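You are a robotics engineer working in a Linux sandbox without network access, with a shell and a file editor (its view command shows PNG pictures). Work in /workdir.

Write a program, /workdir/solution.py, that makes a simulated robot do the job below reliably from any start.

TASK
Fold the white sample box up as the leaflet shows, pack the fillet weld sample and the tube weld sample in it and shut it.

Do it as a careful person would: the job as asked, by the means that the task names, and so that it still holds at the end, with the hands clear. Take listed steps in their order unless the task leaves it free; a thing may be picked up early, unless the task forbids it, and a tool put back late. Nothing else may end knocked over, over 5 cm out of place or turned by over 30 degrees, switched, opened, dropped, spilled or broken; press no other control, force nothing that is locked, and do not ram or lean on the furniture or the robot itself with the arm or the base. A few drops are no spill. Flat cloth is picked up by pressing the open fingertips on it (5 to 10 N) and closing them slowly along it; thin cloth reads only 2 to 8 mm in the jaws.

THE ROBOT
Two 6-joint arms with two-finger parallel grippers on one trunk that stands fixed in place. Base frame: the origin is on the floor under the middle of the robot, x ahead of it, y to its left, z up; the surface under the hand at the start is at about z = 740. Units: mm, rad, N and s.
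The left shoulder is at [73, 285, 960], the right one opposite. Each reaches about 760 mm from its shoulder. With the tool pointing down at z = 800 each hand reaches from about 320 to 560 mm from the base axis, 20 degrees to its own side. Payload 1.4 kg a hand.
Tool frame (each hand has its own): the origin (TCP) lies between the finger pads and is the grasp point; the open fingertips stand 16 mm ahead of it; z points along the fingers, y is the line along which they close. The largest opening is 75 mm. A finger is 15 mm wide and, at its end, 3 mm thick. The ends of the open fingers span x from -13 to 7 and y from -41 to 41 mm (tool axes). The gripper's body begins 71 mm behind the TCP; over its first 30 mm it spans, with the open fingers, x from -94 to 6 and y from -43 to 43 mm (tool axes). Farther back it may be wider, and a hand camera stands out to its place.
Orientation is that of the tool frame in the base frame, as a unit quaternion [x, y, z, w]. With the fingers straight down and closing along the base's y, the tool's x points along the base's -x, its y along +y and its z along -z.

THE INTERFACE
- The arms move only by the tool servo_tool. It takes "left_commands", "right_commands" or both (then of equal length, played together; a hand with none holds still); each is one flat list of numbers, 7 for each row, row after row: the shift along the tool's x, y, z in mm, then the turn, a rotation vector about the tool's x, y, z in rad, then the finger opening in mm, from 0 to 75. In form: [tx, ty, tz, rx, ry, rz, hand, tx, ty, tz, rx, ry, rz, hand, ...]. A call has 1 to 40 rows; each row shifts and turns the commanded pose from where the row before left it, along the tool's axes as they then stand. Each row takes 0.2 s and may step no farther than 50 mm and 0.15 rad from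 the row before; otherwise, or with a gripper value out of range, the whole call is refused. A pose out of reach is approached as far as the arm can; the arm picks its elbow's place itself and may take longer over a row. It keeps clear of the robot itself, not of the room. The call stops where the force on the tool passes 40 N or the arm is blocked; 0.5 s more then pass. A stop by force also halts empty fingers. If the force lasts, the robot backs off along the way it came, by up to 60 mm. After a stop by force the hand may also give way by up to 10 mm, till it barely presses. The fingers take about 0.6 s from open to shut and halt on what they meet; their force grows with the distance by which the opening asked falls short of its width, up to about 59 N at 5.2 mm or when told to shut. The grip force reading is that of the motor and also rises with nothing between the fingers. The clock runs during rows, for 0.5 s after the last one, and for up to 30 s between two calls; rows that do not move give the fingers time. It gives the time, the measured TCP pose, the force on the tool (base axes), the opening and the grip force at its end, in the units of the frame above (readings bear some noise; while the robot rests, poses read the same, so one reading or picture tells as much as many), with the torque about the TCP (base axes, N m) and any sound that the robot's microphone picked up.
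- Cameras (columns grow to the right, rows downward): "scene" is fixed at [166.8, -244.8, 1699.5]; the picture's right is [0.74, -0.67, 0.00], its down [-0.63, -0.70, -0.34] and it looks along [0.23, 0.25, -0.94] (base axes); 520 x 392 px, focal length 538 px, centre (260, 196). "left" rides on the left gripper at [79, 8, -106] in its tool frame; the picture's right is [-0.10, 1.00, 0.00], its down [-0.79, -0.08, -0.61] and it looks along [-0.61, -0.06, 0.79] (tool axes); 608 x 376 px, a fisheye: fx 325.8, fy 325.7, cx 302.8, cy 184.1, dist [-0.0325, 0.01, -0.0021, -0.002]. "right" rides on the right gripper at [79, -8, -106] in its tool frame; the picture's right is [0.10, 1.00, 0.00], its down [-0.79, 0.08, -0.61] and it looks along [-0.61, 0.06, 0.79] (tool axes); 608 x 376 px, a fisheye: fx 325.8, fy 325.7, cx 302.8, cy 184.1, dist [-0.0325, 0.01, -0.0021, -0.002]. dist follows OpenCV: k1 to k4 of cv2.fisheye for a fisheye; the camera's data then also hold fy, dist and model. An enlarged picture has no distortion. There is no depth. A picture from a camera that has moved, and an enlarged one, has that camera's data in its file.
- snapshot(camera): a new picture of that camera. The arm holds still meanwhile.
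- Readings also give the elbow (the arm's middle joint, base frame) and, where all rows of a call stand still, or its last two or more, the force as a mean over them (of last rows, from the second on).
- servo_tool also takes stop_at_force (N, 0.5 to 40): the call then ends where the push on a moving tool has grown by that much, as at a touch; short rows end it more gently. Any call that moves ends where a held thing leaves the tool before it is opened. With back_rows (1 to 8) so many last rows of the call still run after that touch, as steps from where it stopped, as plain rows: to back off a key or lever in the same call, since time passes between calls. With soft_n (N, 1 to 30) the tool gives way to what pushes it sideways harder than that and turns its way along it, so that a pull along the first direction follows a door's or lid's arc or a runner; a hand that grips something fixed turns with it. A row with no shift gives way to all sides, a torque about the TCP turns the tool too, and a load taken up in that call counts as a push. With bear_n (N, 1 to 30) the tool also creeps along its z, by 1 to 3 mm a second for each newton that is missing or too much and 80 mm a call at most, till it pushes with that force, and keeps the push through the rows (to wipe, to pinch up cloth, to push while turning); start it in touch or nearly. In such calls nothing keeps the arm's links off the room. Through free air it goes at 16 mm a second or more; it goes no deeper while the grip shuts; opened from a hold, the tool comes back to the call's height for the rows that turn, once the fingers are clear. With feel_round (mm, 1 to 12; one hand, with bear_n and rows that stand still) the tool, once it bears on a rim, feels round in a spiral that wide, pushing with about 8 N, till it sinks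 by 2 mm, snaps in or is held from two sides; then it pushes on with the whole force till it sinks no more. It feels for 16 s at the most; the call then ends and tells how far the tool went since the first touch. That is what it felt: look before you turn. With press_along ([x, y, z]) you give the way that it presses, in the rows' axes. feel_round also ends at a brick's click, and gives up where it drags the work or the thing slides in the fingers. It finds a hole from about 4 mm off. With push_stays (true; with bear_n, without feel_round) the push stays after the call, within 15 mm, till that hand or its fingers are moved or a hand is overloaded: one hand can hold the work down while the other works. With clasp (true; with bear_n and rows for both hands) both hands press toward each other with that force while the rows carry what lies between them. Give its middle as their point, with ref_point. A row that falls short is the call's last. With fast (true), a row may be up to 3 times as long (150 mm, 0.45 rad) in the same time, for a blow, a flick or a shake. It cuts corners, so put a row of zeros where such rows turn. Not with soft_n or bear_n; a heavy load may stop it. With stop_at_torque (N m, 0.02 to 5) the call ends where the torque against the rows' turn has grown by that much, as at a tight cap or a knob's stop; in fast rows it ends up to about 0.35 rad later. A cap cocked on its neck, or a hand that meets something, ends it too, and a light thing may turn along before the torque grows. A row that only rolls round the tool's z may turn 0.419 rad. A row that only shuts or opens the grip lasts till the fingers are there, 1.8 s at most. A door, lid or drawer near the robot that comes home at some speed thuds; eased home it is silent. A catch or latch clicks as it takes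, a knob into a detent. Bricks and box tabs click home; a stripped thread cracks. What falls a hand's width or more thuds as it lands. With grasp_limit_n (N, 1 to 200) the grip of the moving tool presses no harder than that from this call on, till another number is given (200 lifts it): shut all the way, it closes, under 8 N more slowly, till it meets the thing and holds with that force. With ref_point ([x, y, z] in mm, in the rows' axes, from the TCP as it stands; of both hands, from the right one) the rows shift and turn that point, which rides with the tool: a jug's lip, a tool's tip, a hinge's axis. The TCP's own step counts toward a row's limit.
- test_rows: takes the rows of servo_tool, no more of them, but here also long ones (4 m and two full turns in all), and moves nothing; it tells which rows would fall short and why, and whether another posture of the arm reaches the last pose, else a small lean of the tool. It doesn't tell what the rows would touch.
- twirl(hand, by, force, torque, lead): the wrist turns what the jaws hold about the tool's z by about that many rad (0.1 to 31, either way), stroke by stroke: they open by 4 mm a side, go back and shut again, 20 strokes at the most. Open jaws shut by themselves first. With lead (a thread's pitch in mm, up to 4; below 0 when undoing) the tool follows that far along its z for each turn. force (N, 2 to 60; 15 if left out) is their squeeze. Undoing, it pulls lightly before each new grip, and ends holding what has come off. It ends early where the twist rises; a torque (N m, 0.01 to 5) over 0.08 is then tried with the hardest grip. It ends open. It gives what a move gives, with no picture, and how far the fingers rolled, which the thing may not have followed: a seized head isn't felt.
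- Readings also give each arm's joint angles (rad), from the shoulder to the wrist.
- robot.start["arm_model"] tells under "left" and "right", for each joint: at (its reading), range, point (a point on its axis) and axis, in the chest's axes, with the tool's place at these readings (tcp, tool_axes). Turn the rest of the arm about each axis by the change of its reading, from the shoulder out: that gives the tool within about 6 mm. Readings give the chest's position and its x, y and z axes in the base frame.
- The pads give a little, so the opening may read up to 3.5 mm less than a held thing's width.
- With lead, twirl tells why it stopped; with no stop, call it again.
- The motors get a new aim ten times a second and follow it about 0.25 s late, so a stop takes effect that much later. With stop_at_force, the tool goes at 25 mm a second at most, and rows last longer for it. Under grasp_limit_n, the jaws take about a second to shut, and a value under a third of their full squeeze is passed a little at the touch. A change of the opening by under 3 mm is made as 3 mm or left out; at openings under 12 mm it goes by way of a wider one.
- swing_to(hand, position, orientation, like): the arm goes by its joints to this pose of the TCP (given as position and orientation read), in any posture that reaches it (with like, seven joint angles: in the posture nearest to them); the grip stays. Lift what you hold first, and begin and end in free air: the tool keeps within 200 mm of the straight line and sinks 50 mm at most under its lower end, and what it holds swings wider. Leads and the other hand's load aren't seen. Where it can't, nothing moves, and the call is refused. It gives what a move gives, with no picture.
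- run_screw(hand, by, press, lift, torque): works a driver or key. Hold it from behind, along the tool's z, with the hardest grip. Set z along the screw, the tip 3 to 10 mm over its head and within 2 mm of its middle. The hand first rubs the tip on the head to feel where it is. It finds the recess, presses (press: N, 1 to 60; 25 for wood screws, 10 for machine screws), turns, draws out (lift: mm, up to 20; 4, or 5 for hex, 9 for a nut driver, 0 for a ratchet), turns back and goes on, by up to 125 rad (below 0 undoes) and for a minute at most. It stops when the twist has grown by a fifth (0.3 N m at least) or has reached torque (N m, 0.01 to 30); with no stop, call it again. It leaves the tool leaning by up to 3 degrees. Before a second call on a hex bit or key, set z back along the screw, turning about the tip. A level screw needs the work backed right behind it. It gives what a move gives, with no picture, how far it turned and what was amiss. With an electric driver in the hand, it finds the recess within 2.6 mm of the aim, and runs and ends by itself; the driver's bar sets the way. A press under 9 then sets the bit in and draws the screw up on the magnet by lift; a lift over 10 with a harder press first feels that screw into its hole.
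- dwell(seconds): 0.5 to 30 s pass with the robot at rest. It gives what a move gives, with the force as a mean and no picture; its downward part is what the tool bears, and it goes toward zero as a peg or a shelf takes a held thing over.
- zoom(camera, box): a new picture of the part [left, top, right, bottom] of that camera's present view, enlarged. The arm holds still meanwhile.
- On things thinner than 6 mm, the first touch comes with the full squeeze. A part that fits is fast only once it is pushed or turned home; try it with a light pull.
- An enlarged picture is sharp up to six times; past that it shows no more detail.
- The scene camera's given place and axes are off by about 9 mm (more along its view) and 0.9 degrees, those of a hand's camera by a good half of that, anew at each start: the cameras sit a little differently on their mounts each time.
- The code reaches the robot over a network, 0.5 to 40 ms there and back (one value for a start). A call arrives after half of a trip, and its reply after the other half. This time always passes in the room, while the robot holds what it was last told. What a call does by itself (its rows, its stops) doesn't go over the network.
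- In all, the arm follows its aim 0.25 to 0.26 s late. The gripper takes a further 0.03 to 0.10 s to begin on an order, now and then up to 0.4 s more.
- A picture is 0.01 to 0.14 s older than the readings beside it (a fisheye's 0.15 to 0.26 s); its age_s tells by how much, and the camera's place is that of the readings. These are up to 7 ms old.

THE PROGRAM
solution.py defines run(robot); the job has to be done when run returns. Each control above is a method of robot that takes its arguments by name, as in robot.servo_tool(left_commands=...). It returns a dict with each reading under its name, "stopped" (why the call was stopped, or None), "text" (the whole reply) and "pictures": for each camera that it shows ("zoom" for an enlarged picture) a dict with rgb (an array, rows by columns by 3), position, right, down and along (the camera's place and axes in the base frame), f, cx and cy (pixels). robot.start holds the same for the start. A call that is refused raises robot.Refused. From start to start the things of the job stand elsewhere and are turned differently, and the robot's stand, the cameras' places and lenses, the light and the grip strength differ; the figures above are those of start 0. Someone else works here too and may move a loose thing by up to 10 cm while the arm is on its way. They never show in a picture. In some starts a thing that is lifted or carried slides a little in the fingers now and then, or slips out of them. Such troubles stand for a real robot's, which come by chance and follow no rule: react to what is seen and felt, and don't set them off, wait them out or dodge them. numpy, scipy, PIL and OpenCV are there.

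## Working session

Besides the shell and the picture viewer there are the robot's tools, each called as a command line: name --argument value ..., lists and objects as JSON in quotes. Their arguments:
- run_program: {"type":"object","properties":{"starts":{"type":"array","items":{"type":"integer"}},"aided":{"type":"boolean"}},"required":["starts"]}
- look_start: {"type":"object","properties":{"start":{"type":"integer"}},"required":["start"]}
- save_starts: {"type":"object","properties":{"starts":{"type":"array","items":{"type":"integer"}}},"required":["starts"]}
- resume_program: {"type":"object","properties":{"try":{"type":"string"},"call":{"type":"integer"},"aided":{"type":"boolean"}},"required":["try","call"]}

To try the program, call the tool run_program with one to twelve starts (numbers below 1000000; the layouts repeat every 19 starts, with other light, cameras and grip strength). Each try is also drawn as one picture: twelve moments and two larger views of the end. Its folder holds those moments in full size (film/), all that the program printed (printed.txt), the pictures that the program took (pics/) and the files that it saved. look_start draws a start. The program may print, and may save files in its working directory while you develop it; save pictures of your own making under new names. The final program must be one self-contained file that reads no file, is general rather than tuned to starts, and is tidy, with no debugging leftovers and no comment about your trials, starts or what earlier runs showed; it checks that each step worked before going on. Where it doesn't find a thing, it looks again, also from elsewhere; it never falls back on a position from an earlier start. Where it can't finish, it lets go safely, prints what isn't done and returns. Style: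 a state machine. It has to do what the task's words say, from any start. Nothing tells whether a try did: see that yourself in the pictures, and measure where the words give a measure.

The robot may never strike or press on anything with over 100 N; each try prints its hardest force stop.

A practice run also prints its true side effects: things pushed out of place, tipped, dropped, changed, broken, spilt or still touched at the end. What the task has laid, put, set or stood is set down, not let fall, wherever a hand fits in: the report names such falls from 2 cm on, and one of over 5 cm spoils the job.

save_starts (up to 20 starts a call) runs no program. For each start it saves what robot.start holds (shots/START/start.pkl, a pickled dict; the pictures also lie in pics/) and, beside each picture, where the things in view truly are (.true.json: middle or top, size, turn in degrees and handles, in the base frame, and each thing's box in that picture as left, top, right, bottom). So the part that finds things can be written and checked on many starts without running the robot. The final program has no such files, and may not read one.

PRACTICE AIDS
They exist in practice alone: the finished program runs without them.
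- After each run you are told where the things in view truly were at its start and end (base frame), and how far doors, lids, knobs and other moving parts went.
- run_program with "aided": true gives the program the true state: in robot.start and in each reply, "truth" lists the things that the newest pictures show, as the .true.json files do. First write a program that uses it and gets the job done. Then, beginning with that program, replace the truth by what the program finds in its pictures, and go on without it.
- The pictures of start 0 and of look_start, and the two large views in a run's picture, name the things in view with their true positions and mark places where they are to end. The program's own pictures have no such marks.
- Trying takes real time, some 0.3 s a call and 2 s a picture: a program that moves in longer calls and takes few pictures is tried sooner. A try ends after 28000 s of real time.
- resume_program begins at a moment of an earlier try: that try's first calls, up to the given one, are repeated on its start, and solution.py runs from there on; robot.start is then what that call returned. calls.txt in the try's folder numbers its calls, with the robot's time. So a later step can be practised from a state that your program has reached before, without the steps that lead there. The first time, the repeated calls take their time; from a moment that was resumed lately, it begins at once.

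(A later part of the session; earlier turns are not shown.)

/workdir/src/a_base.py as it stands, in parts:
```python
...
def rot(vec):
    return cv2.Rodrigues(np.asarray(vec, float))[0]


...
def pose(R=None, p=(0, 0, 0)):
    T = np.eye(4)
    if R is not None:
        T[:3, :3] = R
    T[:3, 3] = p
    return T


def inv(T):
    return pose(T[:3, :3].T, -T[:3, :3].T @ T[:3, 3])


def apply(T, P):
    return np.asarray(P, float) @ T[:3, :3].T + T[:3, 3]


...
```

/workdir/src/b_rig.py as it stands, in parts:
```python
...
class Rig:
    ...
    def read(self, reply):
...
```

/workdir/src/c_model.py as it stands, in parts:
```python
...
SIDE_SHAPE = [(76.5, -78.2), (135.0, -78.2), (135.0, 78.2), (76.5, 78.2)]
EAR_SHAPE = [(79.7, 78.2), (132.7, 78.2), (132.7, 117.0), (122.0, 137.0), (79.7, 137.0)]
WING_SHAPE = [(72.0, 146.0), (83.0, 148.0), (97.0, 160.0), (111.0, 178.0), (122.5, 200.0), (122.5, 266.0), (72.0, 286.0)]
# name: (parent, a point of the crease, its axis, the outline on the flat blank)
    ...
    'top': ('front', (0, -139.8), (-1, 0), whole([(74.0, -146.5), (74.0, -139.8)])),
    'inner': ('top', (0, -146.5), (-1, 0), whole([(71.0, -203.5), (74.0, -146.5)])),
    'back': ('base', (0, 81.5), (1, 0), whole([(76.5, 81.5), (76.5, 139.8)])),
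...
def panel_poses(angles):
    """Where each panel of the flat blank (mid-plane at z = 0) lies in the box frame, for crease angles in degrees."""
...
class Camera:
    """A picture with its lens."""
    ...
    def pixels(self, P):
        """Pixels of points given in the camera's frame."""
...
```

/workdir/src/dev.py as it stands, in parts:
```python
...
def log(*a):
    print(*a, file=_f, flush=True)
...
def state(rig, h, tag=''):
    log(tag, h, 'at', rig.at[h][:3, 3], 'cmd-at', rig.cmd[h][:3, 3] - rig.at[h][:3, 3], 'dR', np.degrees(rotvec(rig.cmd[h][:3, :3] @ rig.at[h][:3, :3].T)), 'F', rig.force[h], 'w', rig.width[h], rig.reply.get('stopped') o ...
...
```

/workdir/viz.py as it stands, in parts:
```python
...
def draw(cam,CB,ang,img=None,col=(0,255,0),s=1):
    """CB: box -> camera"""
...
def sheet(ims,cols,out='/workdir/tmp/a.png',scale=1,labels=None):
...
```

View /workdir/tmp/a.png

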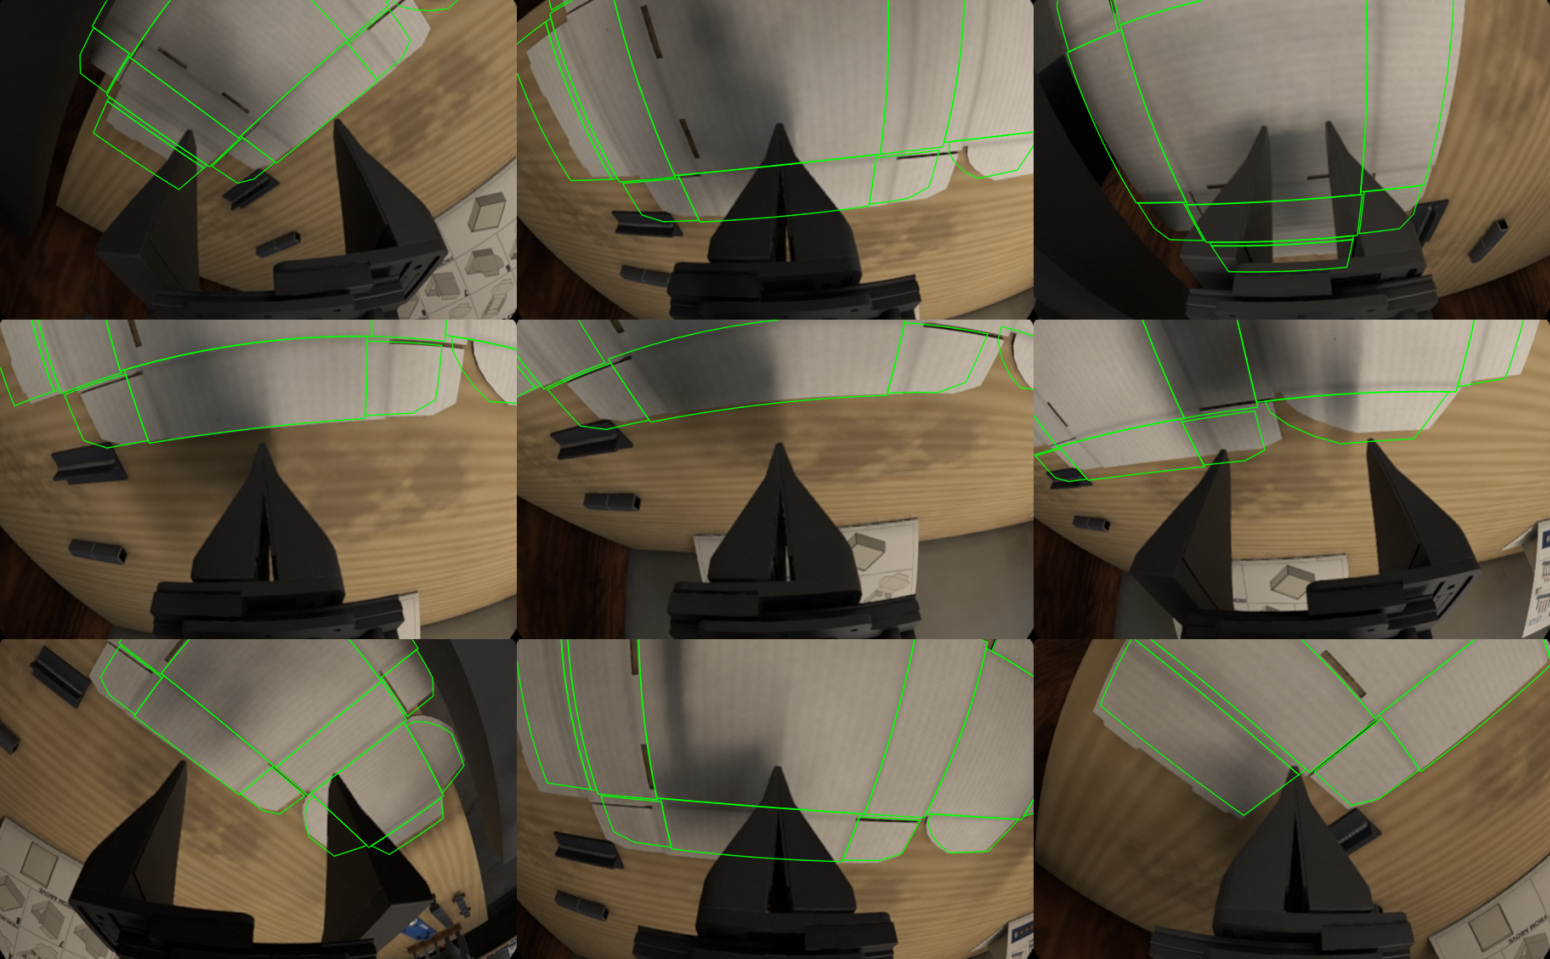

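```bash
cd /workdir; cat > src/d_fit.py <<'E'


NAMES = list(PANELS)
CREASES = NAMES[1:]
SLOTS = [[(s * 24.0, -78.3), (s * 24.0, -74.0), (s * 60.5, -74.0), (s * 60.5, -78.3)][::s] for s in (1, -1)]
TABS = [(-59.0, -26.0), (26.0, 59.0)]


def anticlockwise(points):
    p = np.array(points, float)
    area = np.sum(p[:, 0] * np.roll(p[:, 1], -1) - p[:, 1] * np.roll(p[:, 0], -1))
    return p if area > 0 else p[::-1]


OUTLINES = [anticlockwise(PANELS[n][3]) for n in NAMES]


def depth_inside(outline, xy):
    """How far points lie inside a convex outline (below zero: outside)."""
    side = np.roll(outline, -1, 0) - outline
    normal = np.column_stack([-side[:, 1], side[:, 0]]) / np.linalg.norm(side, axis=1)[:, None]
    return (xy @ normal.T - np.sum(outline * normal, 1)).min(-1)


def edge_samples(spacing=3.0):
    """Points along the cut edges of the blank: panel, place and outward normal."""
    loops = list(enumerate(OUTLINES)) + [(0, anticlockwise(s)[::-1]) for s in SLOTS]
    panel, place, normal = [], [], []
    for k, loop in loops:
        for a, b in zip(loop, np.roll(loop, -1, 0)):
            length = np.linalg.norm(b - a)
            count = max(1, int(length / spacing))
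            out = np.array([b[1] - a[1], a[0] - b[0]]) / length
            for p in a + np.outer((np.arange(count) + 0.5) / count, b - a):
                if any(depth_inside(o, p + 0.6 * out) > 0 for j, o in enumerate(OUTLINES) if j != k):
                    continue
                if NAMES[k] == 'inner' and out[1] < -0.9 and any(lo < p[0] < hi for lo, hi in TABS):
                    p = p + 2.5 * out
                panel.append(k), place.append(p), normal.append(out)
    return np.array(panel), np.array(place), np.array(normal)


EDGE_PANEL, EDGE_PLACE, EDGE_NORMAL = edge_samples()


def moved_by(crease, name):
    while name is not None and name != crease:
        name = PANELS[name][0]
    return name == crease


MOVED = np.array([[moved_by(c, n) for n in NAMES] for c in CREASES])


def hidden_by_panels(eye, points, own, poses):
    hidden = np.zeros(len(points), bool)
    for k, T in enumerate(poses):
        back = inv(T)
        e, p = apply(back, eye), apply(back, points)
        crossing = (e[2] * p[:, 2] < 0) & (np.abs(p[:, 2]) > 0.3) & (own != k)
        if crossing.any():
            s = e[2] / (e[2] - p[crossing, 2])
            hit = e[:2] + s[:, None] * (p[crossing, :2] - e[:2])
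            hidden[crossing] |= depth_inside(OUTLINES[k], hit) > -1.5
    return hidden


def gripper_hulls(opening):
    """Convex pieces that cover the fingers and the body, in the tool frame."""
    pieces = []
    for s in (1, -1):
        rings = [(16, -13, 7, 3.5), (-8, -24, 7, 9), (-62, -75, 7, 33)]
        corners = [[(x, s * (opening / 2 + y), z) for x in (lo, hi) for y in (0, thick)] for z, lo, hi, thick in rings]
        pieces += [corners[0] + corners[1], corners[1] + corners[2]]
    reach = max(45, opening / 2 + 40)
    pieces.append([(x, y, z) for x in (-94, 8) for y in (-reach, reach) for z in (-62, -100)])
    return [np.array(p, float) for p in pieces]


def hull_mask(cam, hulls, margin):
    """Pixels covered by convex pieces given in the camera's frame."""
    mask = np.zeros(cam.size[::-1], np.uint8)
    for P in hulls:
        i, j = np.triu_indices(len(P), 1)
        dense = np.concatenate([P[i] + s * (P[j] - P[i]) for s in (0, 0.25, 0.5, 0.75, 1)])
        dense = dense[dense[:, 2] > 5]
        if len(dense) > 2:
            uv = np.clip(cam.pixels(dense), -4000, 4000)
            cv2.fillConvexPoly(mask, cv2.convexHull(np.round(uv).astype(np.int32)), 1)
    return cv2.dilate(mask, np.ones((2 * margin + 1,) * 2, np.uint8)) > 0


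def sample(image, uv):
    uv = np.asarray(uv, np.float32)
    flat = uv.reshape(-1, 2)
    pad = -len(flat) % 256
    grid = np.concatenate([flat, np.zeros((pad, 2), np.float32)]).reshape(-1, 256, 2)
    out = cv2.remap(image, grid[..., 0], grid[..., 1], cv2.INTER_LINEAR, borderMode=cv2.BORDER_REPLICATE)
    return out.reshape(-1, *image.shape[2:])[:len(flat)].reshape(uv.shape[:-1] + image.shape[2:])


class View:
    """A picture made ready for fitting. The camera's place may be corrected, about a pivot, within its sigmas."""

    def __init__(self, cam, T, pivot, sigma_mm, sigma_deg, blocked=None):
        self.cam, self.T, self.pivot = cam, T, np.asarray(pivot, float)
        self.sigma = np.array([sigma_mm] * 3 + [math.radians(sigma_deg)] * 3)
        smooth = cv2.GaussianBlur(cam.rgb.astype(np.float32), (0, 0), 0.8)
        self.white = np.log(smooth[..., 2] + 25.0)
        usable = np.ones(cam.size[::-1], np.float32) if blocked is None else (~blocked).astype(np.float32)
        usable[:3] = usable[-3:] = 0
        usable[:, :3] = usable[:, -3:] = 0
        self.usable = usable

    def place(self, error):
        R = rot(error[3:])
        return pose(R, self.pivot - R @ self.pivot + error[:3]) @ self.T


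def box_pose(x):
    return pose(rot([0, 0, x[2]]), [x[0], x[1], TABLE])


def project_edges(view, error, state):
    """The visible edge samples in a view: index, pixel, normal in the picture, and Jacobians along that normal."""
    C = view.place(error)
    B = box_pose(state)
    frames = panel_poses(dict(zip(CREASES, state[3:])))
    poses = np.array([B @ frames[n] for n in NAMES])
    eye = C[:3, 3]
    height = np.einsum('ki,ki->k', eye - poses[:, :3, 3], poses[:, :3, 2])
    M = poses[EDGE_PANEL]
    local = np.column_stack([EDGE_PLACE, CARD / 2 * np.sign(height)[EDGE_PANEL]])
    P = np.einsum('nij,nj->ni', M[:, :3, :3], local) + M[:, :3, 3]
    Q = (P - eye) @ C[:3, :3]
    uv = view.cam.pixels(Q)
    index = np.flatnonzero((Q[:, 2] > 10) & (sample(view.usable, uv) > 0.99))
    index = index[~hidden_by_panels(eye, P[index], EDGE_PANEL[index], poses)]
    P, Q, uv, M = P[index], Q[index], uv[index], M[index]
    D = np.stack([view.cam.pixels(Q + 0.1 * C[k, :3]) - uv for k in range(3)], -1) / 0.1
    out = np.einsum('nij,nj->ni', M[:, :3, :2], EDGE_NORMAL[index])
    along = np.einsum('nij,nj->ni', D, np.cross(M[:, :3, 2], out))
    length = np.linalg.norm(along, axis=1)
    normal = np.column_stack([along[:, 1], -along[:, 0]]) / np.maximum(length, 1e-9)[:, None]
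    normal *= np.sign(np.einsum('ni,nij,nj->n', normal, D, out))[:, None]
    g = np.einsum('ni,nij->nj', normal, D)
    J_view = -np.column_stack([g, np.cross(P - view.pivot - error[:3], g)])
    J_state = np.zeros((len(P), 3 + len(CREASES)))
    J_state[:, :2] = g[:, :2]
    J_state[:, 2] = np.cross(P - B[:3, 3], g)[:, 2]
    for c, name in enumerate(CREASES):
        _, point, axis, _ = PANELS[name]
        T = poses[c + 1]
        lever = np.cross(T[:3, :2] @ axis, P - apply(T, [*point, 0.0]))
        J_state[:, 3 + c] = np.sum(lever * g, 1) * MOVED[c, EDGE_PANEL[index]] * math.pi / 180
    return index, uv, normal, J_view, J_state, np.minimum(1.0, length)


def edge_profiles(view, uv, normal, reach):
    """The drop in whiteness across each edge sample, for every whole-pixel offset up to reach."""
    offsets = np.arange(-reach - 2, reach + 3)
    line = uv[:, None] + offsets[None, :, None] * normal[:, None]
    white, usable = sample(view.white, line), sample(view.usable, line) > 0.99
    return (white[:, :-2] - white[:, 2:]) * usable[:, :-2] * usable[:, 2:]


def nearest_edges(view, uv, normal, reach):
    drop = edge_profiles(view, uv, normal, reach)
    offsets = np.arange(-reach, reach + 1)
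    mid = drop[:, 1:-1]
    peak = (mid >= drop[:, :-2]) & (mid > drop[:, 2:]) & (mid > 0.06)
    merit = peak * np.minimum(mid, 0.2) * np.exp(-0.5 * (offsets / (0.7 * reach)) ** 2)
    best, n = merit.argmax(1), np.arange(len(uv))
    a, b, c = drop[n, best], drop[n, best + 1], drop[n, best + 2]
    shift = offsets[best] + 0.5 * (a - c) / np.minimum(a - 2 * b + c, -1e-6) * (merit[n, best] > 0)
    return shift, np.minimum(1.0, b / 0.15) * (merit[n, best] > 0)


class Fit:
    """Box state (x, y, yaw, crease angles) and camera errors that lay the model's edges on those in the views."""

    def __init__(self, views, prior, sigma, start=None, errors=None):
        self.views, self.prior, self.sigma = views, np.array(prior, float), np.array(sigma, float)
        self.state = np.array(prior if start is None else start, float)
        self.errors = np.zeros((len(views), 6)) if errors is None else np.array(errors, float)

    def refine(self, reaches):
        n = len(self.state)
        scale = np.concatenate([self.sigma] + [v.sigma for v in self.views])
        for reach in reaches:
            H = np.eye(len(scale))
            rhs = -np.concatenate([self.state - self.prior, self.errors.ravel()]) / scale
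            rows = []
            for i, view in enumerate(self.views):
                index, uv, normal, J_view, J_state, density = project_edges(view, self.errors[i], self.state)
                if len(index):
                    shift, strength = nearest_edges(view, uv, normal, reach)
                    J = np.zeros((len(index), len(scale)))
                    J[:, :n], J[:, n + 6 * i:n + 6 * i + 6] = J_state, J_view
                    rows.append((J * scale, shift, strength * density))
            if not rows:
                break
            J, shift, weight = (np.concatenate(part) for part in zip(*rows))
            step = np.zeros(len(scale))
            for width in (0.6 * reach, 0.4 * reach, 0.25 * reach):
                w = weight / (1 + ((shift - J @ step) / width) ** 2) ** 2 / (2.0 + 0.3 * reach * reach)
                information = H + (J.T * w) @ J
                step = np.linalg.solve(information, rhs + J.T @ (w * shift))
            self.covariance = np.linalg.inv(information) * np.outer(scale, scale)
            self.state += step[:n] * scale[:n]
            self.errors += (step[n:] * scale[n:]).reshape(-1, 6)
        return self.judge()

    def judge(self):
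        self.seen, self.matched = np.zeros(len(NAMES)), np.zeros(len(NAMES))
        for view, error in zip(self.views, self.errors):
            index, uv, normal, _, _, density = project_edges(view, error, self.state)
            if len(index):
                shift, strength = nearest_edges(view, uv, normal, 3)
                self.seen += np.bincount(EDGE_PANEL[index], density, len(NAMES))
                self.matched += np.bincount(EDGE_PANEL[index], density * strength * np.exp(-0.5 * (shift / 1.2) ** 2), len(NAMES))
        self.share = self.matched.sum() / max(self.seen.sum(), 1.0)
        self.score = self.matched.sum() - 0.3 * self.seen.sum()
        return self
E
cat > t1.py <<'E'
exec(open('/workdir/viz.py').read())
import time
D=pickle.load(open('/workdir/runs/004_start16/data.pkl','rb'))
st=np.r_[273,33.6,math.radians(0.95),np.zeros(14)];sg=np.r_[.01,.01,1e-5,np.full(14,.01)]
ims=[];out=[]
for d in D:
    if d['tag']=='pose':
        h=d['cam'];c=Camera(d['pic']);A=d['at'][h]
        m=hull_mask(c,[apply(inv(c.T)@A,p) for p in gripper_hulls(d['width'][h])],12)
        v=View(c,c.T,A[:3,3],8,4,m)
        t=time.time()
        f=Fit([v],st,sg).refine([40,30,20,14,10,6,4,3,3])
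        e=f.errors[0];sd=np.sqrt(np.diag(f.covariance))[-6:]
        print(h,A[:3,3],np.degrees(d['joints'][h]).round(),'dp',e[:3],'dR',np.degrees(e[3:]),'tool',e[:3]@A[:3,:3],np.degrees(e[3:])@A[:3,:3],'sd',sd[:3],'%.2f %d %.2fs'%(f.share,f.seen.sum(),time.time()-t))
        im=draw(c,inv(v.place(e))@box_pose(st),{});im[m^cv2.erode(m.astype(np.uint8),np.ones((3,3))).astype(bool)]=(255,0,0);ims.append(im)
        out.append((d,v.place(e),f.share))
pickle.dump(out,open('tmp/fit1.pkl','wb'))
sheet([ims[i] for i in (0,2,3,4,5,8,10,12,18)],3,scale=.85)
E
python3 t1.py
```

```text
left [297.7  39.8 900.1] [47. 29. 86. 64. 90.  6.] dp [ -8.7 -13.5  -2.4] dR [-4.2 -2.4 -1.4] tool [ -2.1 -15.9   2.4] [ 1.6 -4.5  1.4] sd [1.3 1.  0.6] 0.82 331 0.02s
left [300.9  36.6 804.1] [47. 37. 97. 45. 90.  7.] dp [ -8.7 -13.7  -1.3] dR [-3.9 -2.5 -1.4] tool [ -2.1 -16.1   1.4] [ 1.5 -4.4  1.4] sd [0.5 0.6 0.3] 0.84 304 0.02s
left [297.8  40.3 795.8] [ 43.  36. 101.  44.  90.  42.] dp [ -6.4 -12.9  -0.3] dR [-3.5 -2.6 -1.6] tool [  6.3 -13.    0.2] [ 3.5 -2.6  1.6] sd [0.5 0.3 0.3] 0.90 331 0.02s
left [300.4  41.5 796.3] [ 52.  36. 100.  44.  90. -38.] dp [-6.8 -2.9 -2.6] dR [-4.  -0.6 -1.1] tool [-2.8 -6.8  2.7] [-0.5 -4.   1.1] sd [1.5 2.1 0.5] 0.80 148 0.02s
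left [398.9  39.8 803. ] [34. 51. 73. 56. 90. 34.] dp [ -5.5 -11.6   0.3] dR [-3.2 -3.6 -1.6] tool [  5.3 -11.6  -0.3] [ 3.2 -3.6  1.5] sd [0.5 0.6 0.4] 0.86 281 0.02s
left [399.1  41.1 795.3] [ 40.  35. 103.  23. 106.  37.] dp [-5.7 -9.7  3.4] dR [-2.6 -3.6 -1.7] tool [ 3.7 -9.7 -5.5] [ 3.  -3.6  0.5] sd [0.4 1.  0.3] 0.87 247 0.02s
left [204.2  39.1 796.2] [ 54.  25. 120.  36.  90.  54.] dp [-6.4 -8.8  1.4] dR [-4.2 -1.4 -2. ] tool [ 6.3 -8.9 -1.4] [ 4.2 -1.4  2. ] sd [1.9 3.8 2.8] 0.23 374 0.02s
left [200.8  40.1 801. ] [ 46.  39. 104.  54.  73.  44.] dp [ -5.7 -13.   -4.1] dR [-4.5 -2.6 -0.8] tool [  3.5 -13.    6. ] [ 3.8 -2.6  2.6] sd [0.3 0.5 0.6] 0.61 363 0.02s
left [330.3 198.7 817.7] [ 21.  12. 130.  24.  95.  20.] dp [-2.7 -9.8  4.4] dR [-2.3 -4.  -1.9] tool [ 1.6 -9.8 -4.9] [ 2.8 -4.   1.2] sd [0.7 0.6 0.4] 0.91 273 0.02s
left [299.8  40.9 802.4] [46. 37. 98. 45. 90.  7.] dp [ -7.2 -12.5  -1.5] dR [-3.9 -2.5 -1.2] tool [ -2.3 -14.2   1.5] [ 1.4 -4.4  1.1] sd [0.5 0.6 0.3] 0.84 306 0.02s
right [301.5  37.9 903.2] [53. 44. 61. 74. 90. 13.] dp [-1.7  3.8 -7.9] dR [ 1.8 -1.1 -0.6] tool [-1.1  4.   8. ] [-0.6 -2.   0.6] sd [1.  0.7 0.6] 0.87 352 0.02s
right [302.1  41.8 806.3] [53. 50. 74. 56. 90. 13.] dp [-1.3  2.9 -7.5] dR [ 1.7 -1.1 -0.6] tool [-0.8  3.   7.6] [-0.6 -1.9  0.6] sd [0.4 0.3 0.3] 0.84 315 0.02s
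right [297.4  39.4 794.4] [50. 48. 80. 53. 90. 50.] dp [-1.7  2.  -7.1] dR [ 1.5 -0.9 -0.2] tool [1.6 2.1 7.1] [-1.4 -0.9  0.2] sd [0.5 0.4 0.4] 0.90 283 0.02s
right [300.6  38.2 795.9] [ 58.  50.  76.  55.  90. -32.] dp [-2.6  3.9 -8.5] dR [ 1.8 -0.7 -0.7] tool [-3.9  2.6  8.5] [ 0.7 -1.8  0.7] sd [1.4 1.6 0.5] 0.89 139 0.02s
right [398.2  41.3 803. ] [42. 65. 44. 70. 90. 41.] dp [-2.8  1.9 -7.5] dR [ 1.6 -3.  -0.2] tool [2.8 1.9 7.5] [-1.5 -3.   0.2] sd [0.5 0.9 0.4] 0.91 252 0.02s
right [399.3  37.9 793.7] [ 47.  46.  83.  34. 108.  45.] dp [ 0.6  0.7 -4.8] dR [ 1.6 -1.9 -0.2] tool [1.4 0.7 4.6] [-1.4 -1.9  0.9] sd [0.3 1.  0.3] 0.89 237 0.02s
right [202.6  40.2 797.3] [ 61.  36. 100.  44.  90.  61.] dp [-1.   2.  -7.5] dR [ 1.5 -0.7 -0.5] tool [1.  2.1 7.5] [-1.5 -0.7  0.6] sd [1.7 1.4 2.2] 0.23 402 0.03s
right [199.3  41.  802.3] [54. 49. 84. 61. 71. 52.] dp [-3.3  2.7 -9.7] dR [ 1.6 -1.3 -0.6] tool [-0.9  2.6 10.2] [-1.7 -1.3 -0.2] sd [0.2 0.4 0.4] 0.65 436 0.03s
right [327.4 -97.6 797.7] [ 30.  28. 114.  39.  90.  79.] dp [-0.7 -0.  -3.6] dR [ 1.4 -1.5 -0.4] tool [ 0.4 -0.5  3.6] [-2.   0.1  0.4] sd [0.6 0.4 0.4] 0.90 205 0.02s
right [300.4  38.8 802.1] [53. 49. 75. 55. 90. 14.] dp [-0.6  2.2 -7.8] dR [ 1.7 -1.1 -0.7] tool [-0.9  2.1  7.8] [-0.6 -2.   0.7] sd [0.4 0.3 0.3] 0.83 320 0.02s
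```

View /workdir/tmp/a.png

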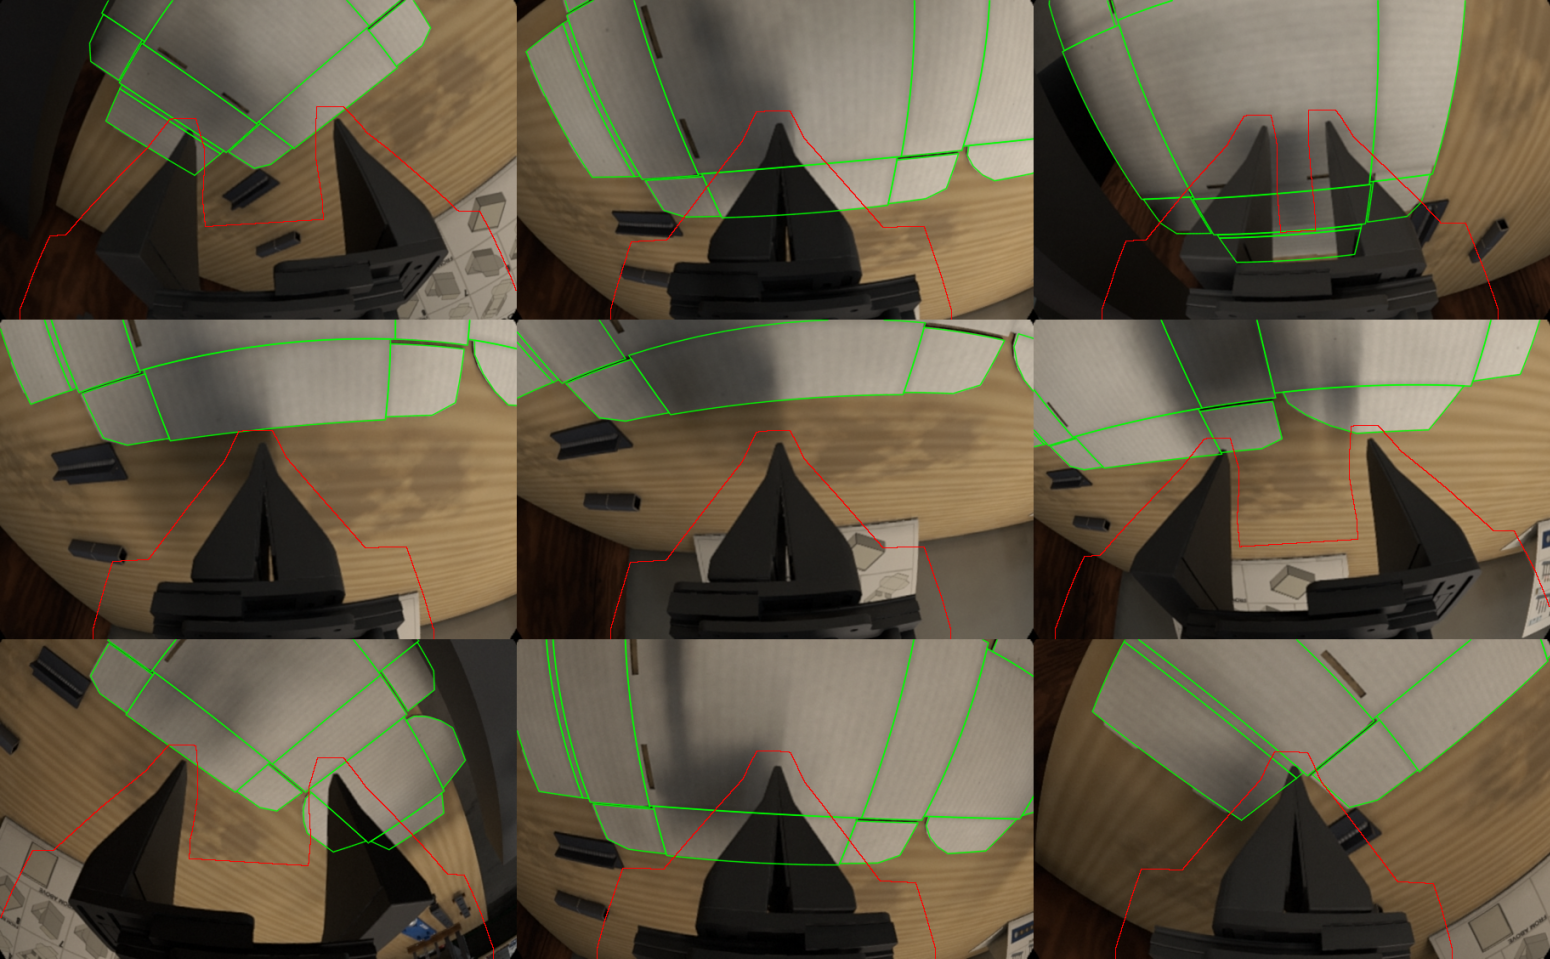

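```bash
cd /workdir; cat > t2.py <<'E'
exec(open('/workdir/viz.py').read())
F=pickle.load(open('tmp/fit1.pkl','rb'))
B=box_pose([273,33.6,math.radians(0.95)])
def rect(i,y0,y1,x0,x1,s):
    d,T,_=F[i];c=Camera(d['pic'])
    y,x=np.meshgrid(np.arange(y0,y1,1/s),np.arange(x0,x1,1/s))
    uv=c.pixels(apply(inv(T)@B,np.stack([x,y,np.full_like(x,3)],-1))).astype(np.float32)
    im=cv2.remap(c.rgb,uv[...,0],uv[...,1],cv2.INTER_CUBIC); im=cv2.convertScaleAbs(im,alpha=1.3)
    for p in EDGE_PLACE: cv2.circle(im,(int(round((p[1]-y0)*s*16)),int(round((p[0]-x0)*s*16))),16,(0,255,0),-1,cv2.LINE_AA,4)
    for t in range(int(y0)//10*10,y1,10): cv2.putText(im,'|%d'%t if t%20==0 else '|',(int((t-y0)*s)-1,12),0,.35,(255,0,0))
    for t in range(int(x0)//10*10,x1,10): cv2.putText(im,'_%d'%t,(0,int((t-x0)*s)),0,.35,(255,0,0))
    return im
sheet([rect(18,-215,-60,0,145,5),rect(8,135,290,30,145,5),rect(4,50,205,45,145,5),rect(8,200,355,10,145,5)],2)
E
python3 t2.py
```

```text
(no output)
```

View /workdir/tmp/a.png

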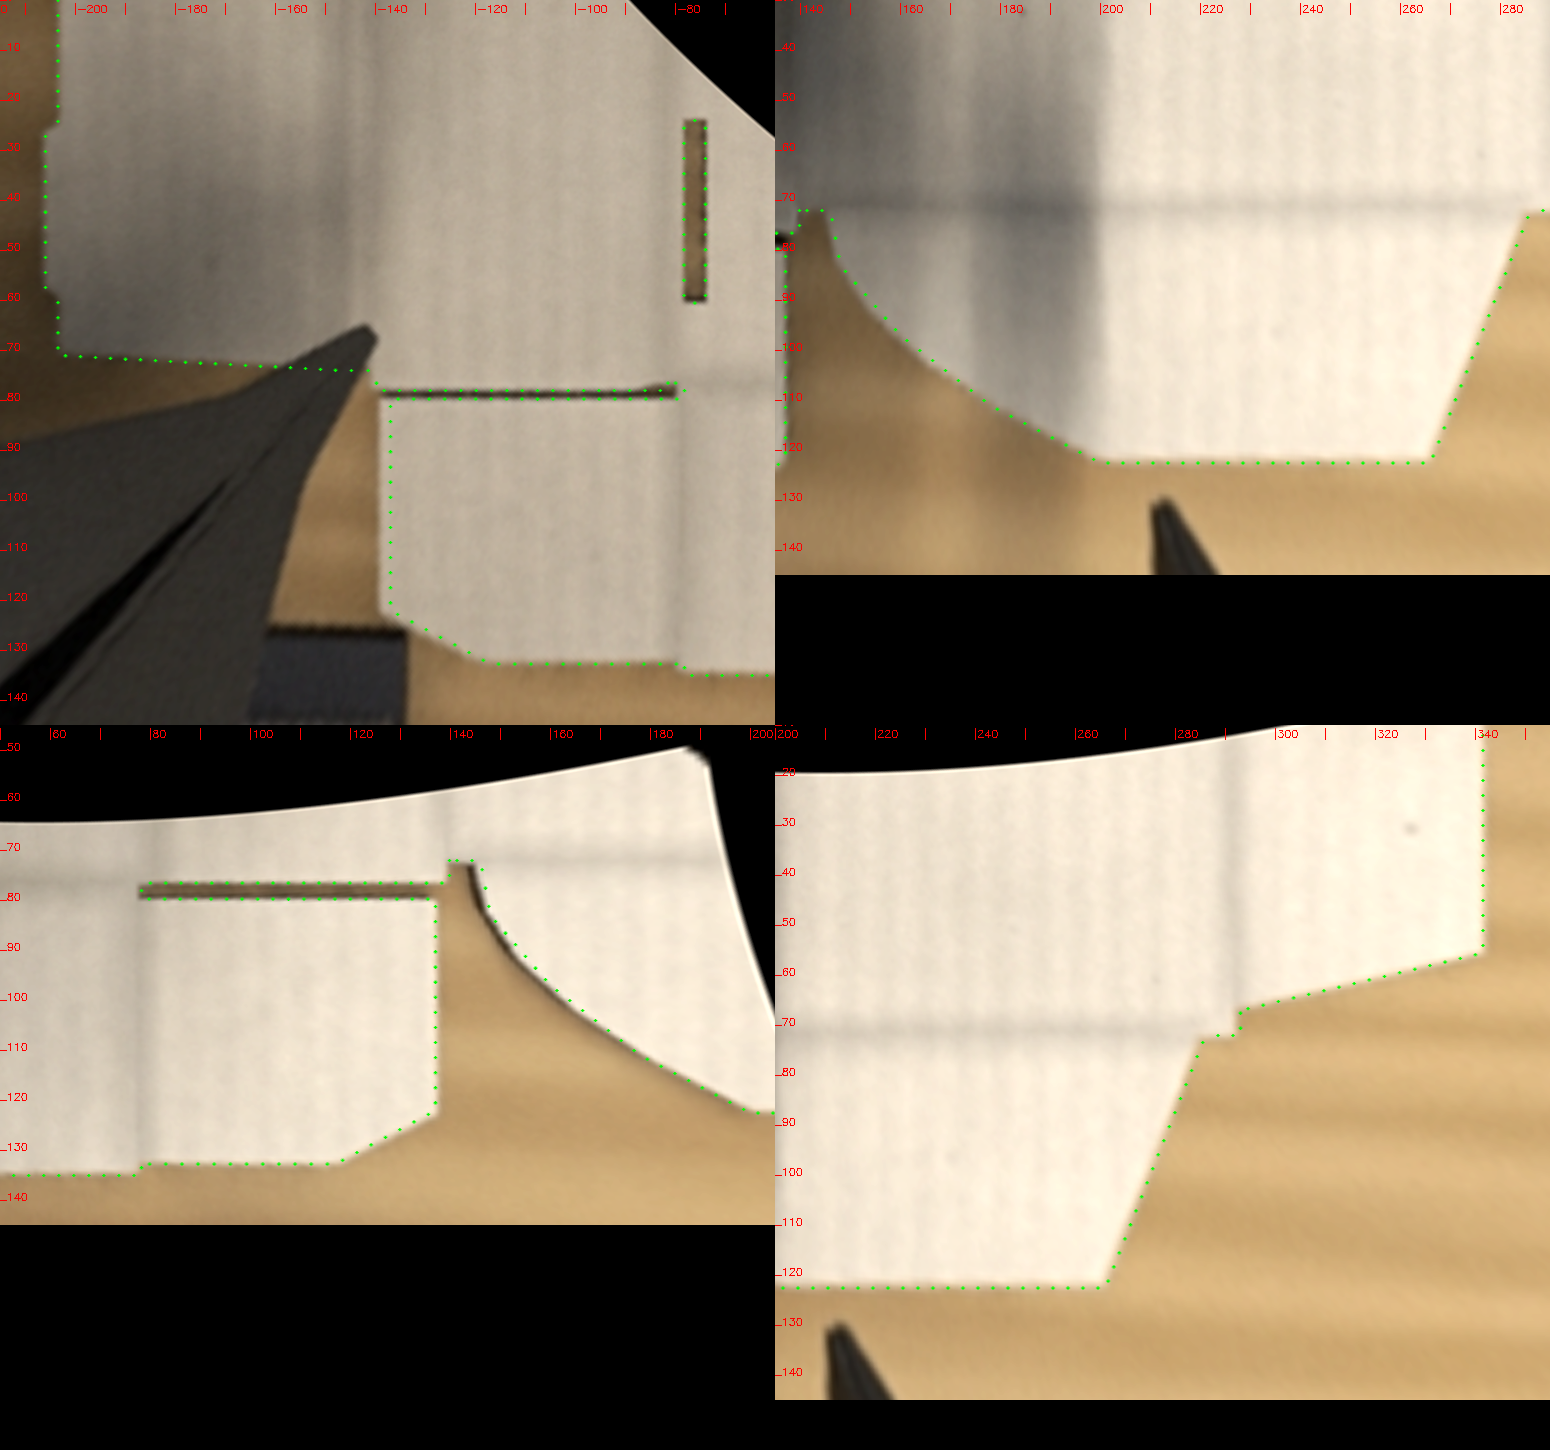

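```bash
cd /workdir; sed -i 's/(s \* 24.0, -78.3), (s \* 24.0, -74.0), (s \* 60.5, -74.0), (s \* 60.5, -78.3)/(s * 24.0, -77.0), (s * 24.0, -72.4), (s * 60.8, -72.4), (s * 60.8, -77.0)/' src/d_fit.py; sed -i 's/(71.0, -203.5)/(71.0, -202.0)/; s/\[(72.0, 146.0), (83.0, 148.0), (97.0, 160.0), (111.0, 178.0), (122.5, 200.0), (122.5, 266.0), (72.0, 286.0)\]/[(72.0, 145.2), (82.0, 147.2), (92.0, 153.7), (102.0, 165.0), (112.0, 180.0), (122.3, 200.0), (122.3, 266.0), (72.0, 285.5)]/' src/c_model.py
cat > t3.py <<'E'
exec(open('/workdir/viz.py').read())
import collections
F=pickle.load(open('tmp/fit1.pkl','rb'))
st=np.r_[273,33.6,math.radians(0.95),np.zeros(14)];sg=np.r_[.01,.01,1e-5,np.full(14,.01)]
acc=collections.defaultdict(list);sh=[]
for d,T,s in F:
    if s<.7: continue
    h=d['cam'];c=Camera(d['pic']);A=d['at'][h]
    m=hull_mask(c,[apply(inv(c.T)@A,p) for p in gripper_hulls(d['width'][h])],12)
    v=View(c,T,A[:3,3],8,4,m);f=Fit([v],st,sg).refine([8,6,4,3,3]);sh.append(f.share)
    idx,uv,n,Jv,Js,den=project_edges(v,f.errors[0],st)
    shift,stg=nearest_edges(v,uv,n,6)
    Rb=box_pose(st)[:2,:2]
    g=np.sum(Js[:,:2]*(EDGE_NORMAL[idx]@Rb.T),1)
    for i,k in enumerate(idx):
        if stg[i]>.9 and g[i]>.7:
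            acc[NAMES[EDGE_PANEL[k]],tuple(EDGE_NORMAL[k].round(1)),round(float(EDGE_PLACE[k]@EDGE_NORMAL[k]))].append(shift[i]/g[i])
print(np.round(sh,2))
for k in sorted(acc):
    if len(acc[k])>25: print(k[0],np.array(k[1]),k[2],'%.2f'%np.median(acc[k]),len(acc[k]))
E
python3 t3.py
```

```text
[0.8 0.9 0.9 0.8 0.9 0.9 0.9 0.8 0.9 0.9 0.9 0.9 0.9 0.9 0.9 0.9]
back [-1.  0.] 76 -0.00 61
back [1. 0.] 76 0.16 203
back ear+ [-1.  0.] -80 0.31 205
back ear+ [0. 1.] 137 0.48 151
back ear+ [0.9 0.5] 172 0.69 64
back ear+ [1. 0.] 133 0.09 126
back ear- [0. 1.] 137 0.34 42
back ear- [1. 0.] -80 0.17 64
base [ 0. -1.] 72 0.19 146
base [0. 1.] -77 0.28 148
front [-1.  0.] 78 -0.27 65
front [1. 0.] 78 -0.12 223
front ear+ [-1.  0.] -80 -0.20 225
front ear+ [ 0. -1.] 137 0.58 144
front ear+ [ 0.9 -0.5] 172 0.99 56
front ear+ [1. 0.] 133 0.04 132
front ear- [ 0. -1.] 137 0.16 45
front ear- [1. 0.] -80 -0.19 63
inner [-1.  -0.1] 82 -0.07 90
inner [ 0. -1.] 202 -0.04 51
inner [ 0. -1.] 204 0.45 46
inner [ 1.  -0.1] 82 -0.03 114
side+ [1. 0.] 135 -0.18 589
side- [-1.  0.] 135 -0.05 103
wing+ [ 0.2 -1. ] -128 0.49 29
wing+ [ 0.5 -0.8] -79 0.12 30
wing+ [ 0.7 -0.7] -33 0.16 50
wing+ [ 0.8 -0.6] -7 0.08 59
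wing+ [ 0.9 -0.5] 17 -0.06 53
wing+ [1. 0.] 122 0.02 69
wing- [-1.  0.] 122 -0.15 66
```

```bash
cd /workdir; sed -i 's/(132.7, 117.0), (122.0, 137.0), (79.7, 137.0)/(132.7, 118.0), (122.5, 137.4), (79.7, 137.4)/' src/c_model.py
cat > t4.py <<'E'
exec(open('/workdir/viz.py').read())
ims=[]
for i in range(0,8):
    s=pickle.load(open(f'shots/{i}/start.pkl','rb'))
    for h in ('left','right'):
        c=Camera(s['pictures'][h]);A=pose(Rotation.from_quat(s[h+'_orientation']).as_matrix(),s[h+'_position'])
        M=inv(c.T)@A
        if i<2: print(h,inv(M)[:3,3],c.f,c.centre,c.dist*100,s[h+'_width'])
        for sg in (-1,1):
            P=np.array([(x,sg*y,16) for x in (7,-13) for y in (37.5,40.5)])
            uv=c.pixels(apply(M,P));o=np.round(uv[0]).astype(int)-[24,20]
            im=cv2.resize(c.rgb[o[1]:o[1]+60,o[0]:o[0]+48],None,fx=4,fy=4,interpolation=cv2.INTER_CUBIC)
            im=cv2.convertScaleAbs(im,alpha=1.4)
            for p in uv: cv2.circle(im,tuple(np.round((p-o+.5)*4).astype(int)),2,(0,255,0),-1)
            ims.append(im)
sheet(ims,8)
E
python3 t4.py
```

```text
left [  79.8    7.7 -106.7] [325.8 325.7] [302.3 183.6] [-3.2  1.  -0.2 -0.2] 75.0
right [  79.5   -8.6 -106.5] [325.8 325.7] [302.3 183.6] [-3.2  1.  -0.2 -0.2] 75.0
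left [  79.6    7.4 -106.5] [325.8 325.7] [302.3 183.6] [-3.2  1.  -0.2 -0.2] 75.0
right [  79.    -7.9 -106.3] [325.8 325.7] [302.3 183.6] [-3.2  1.  -0.2 -0.2] 75.0
```

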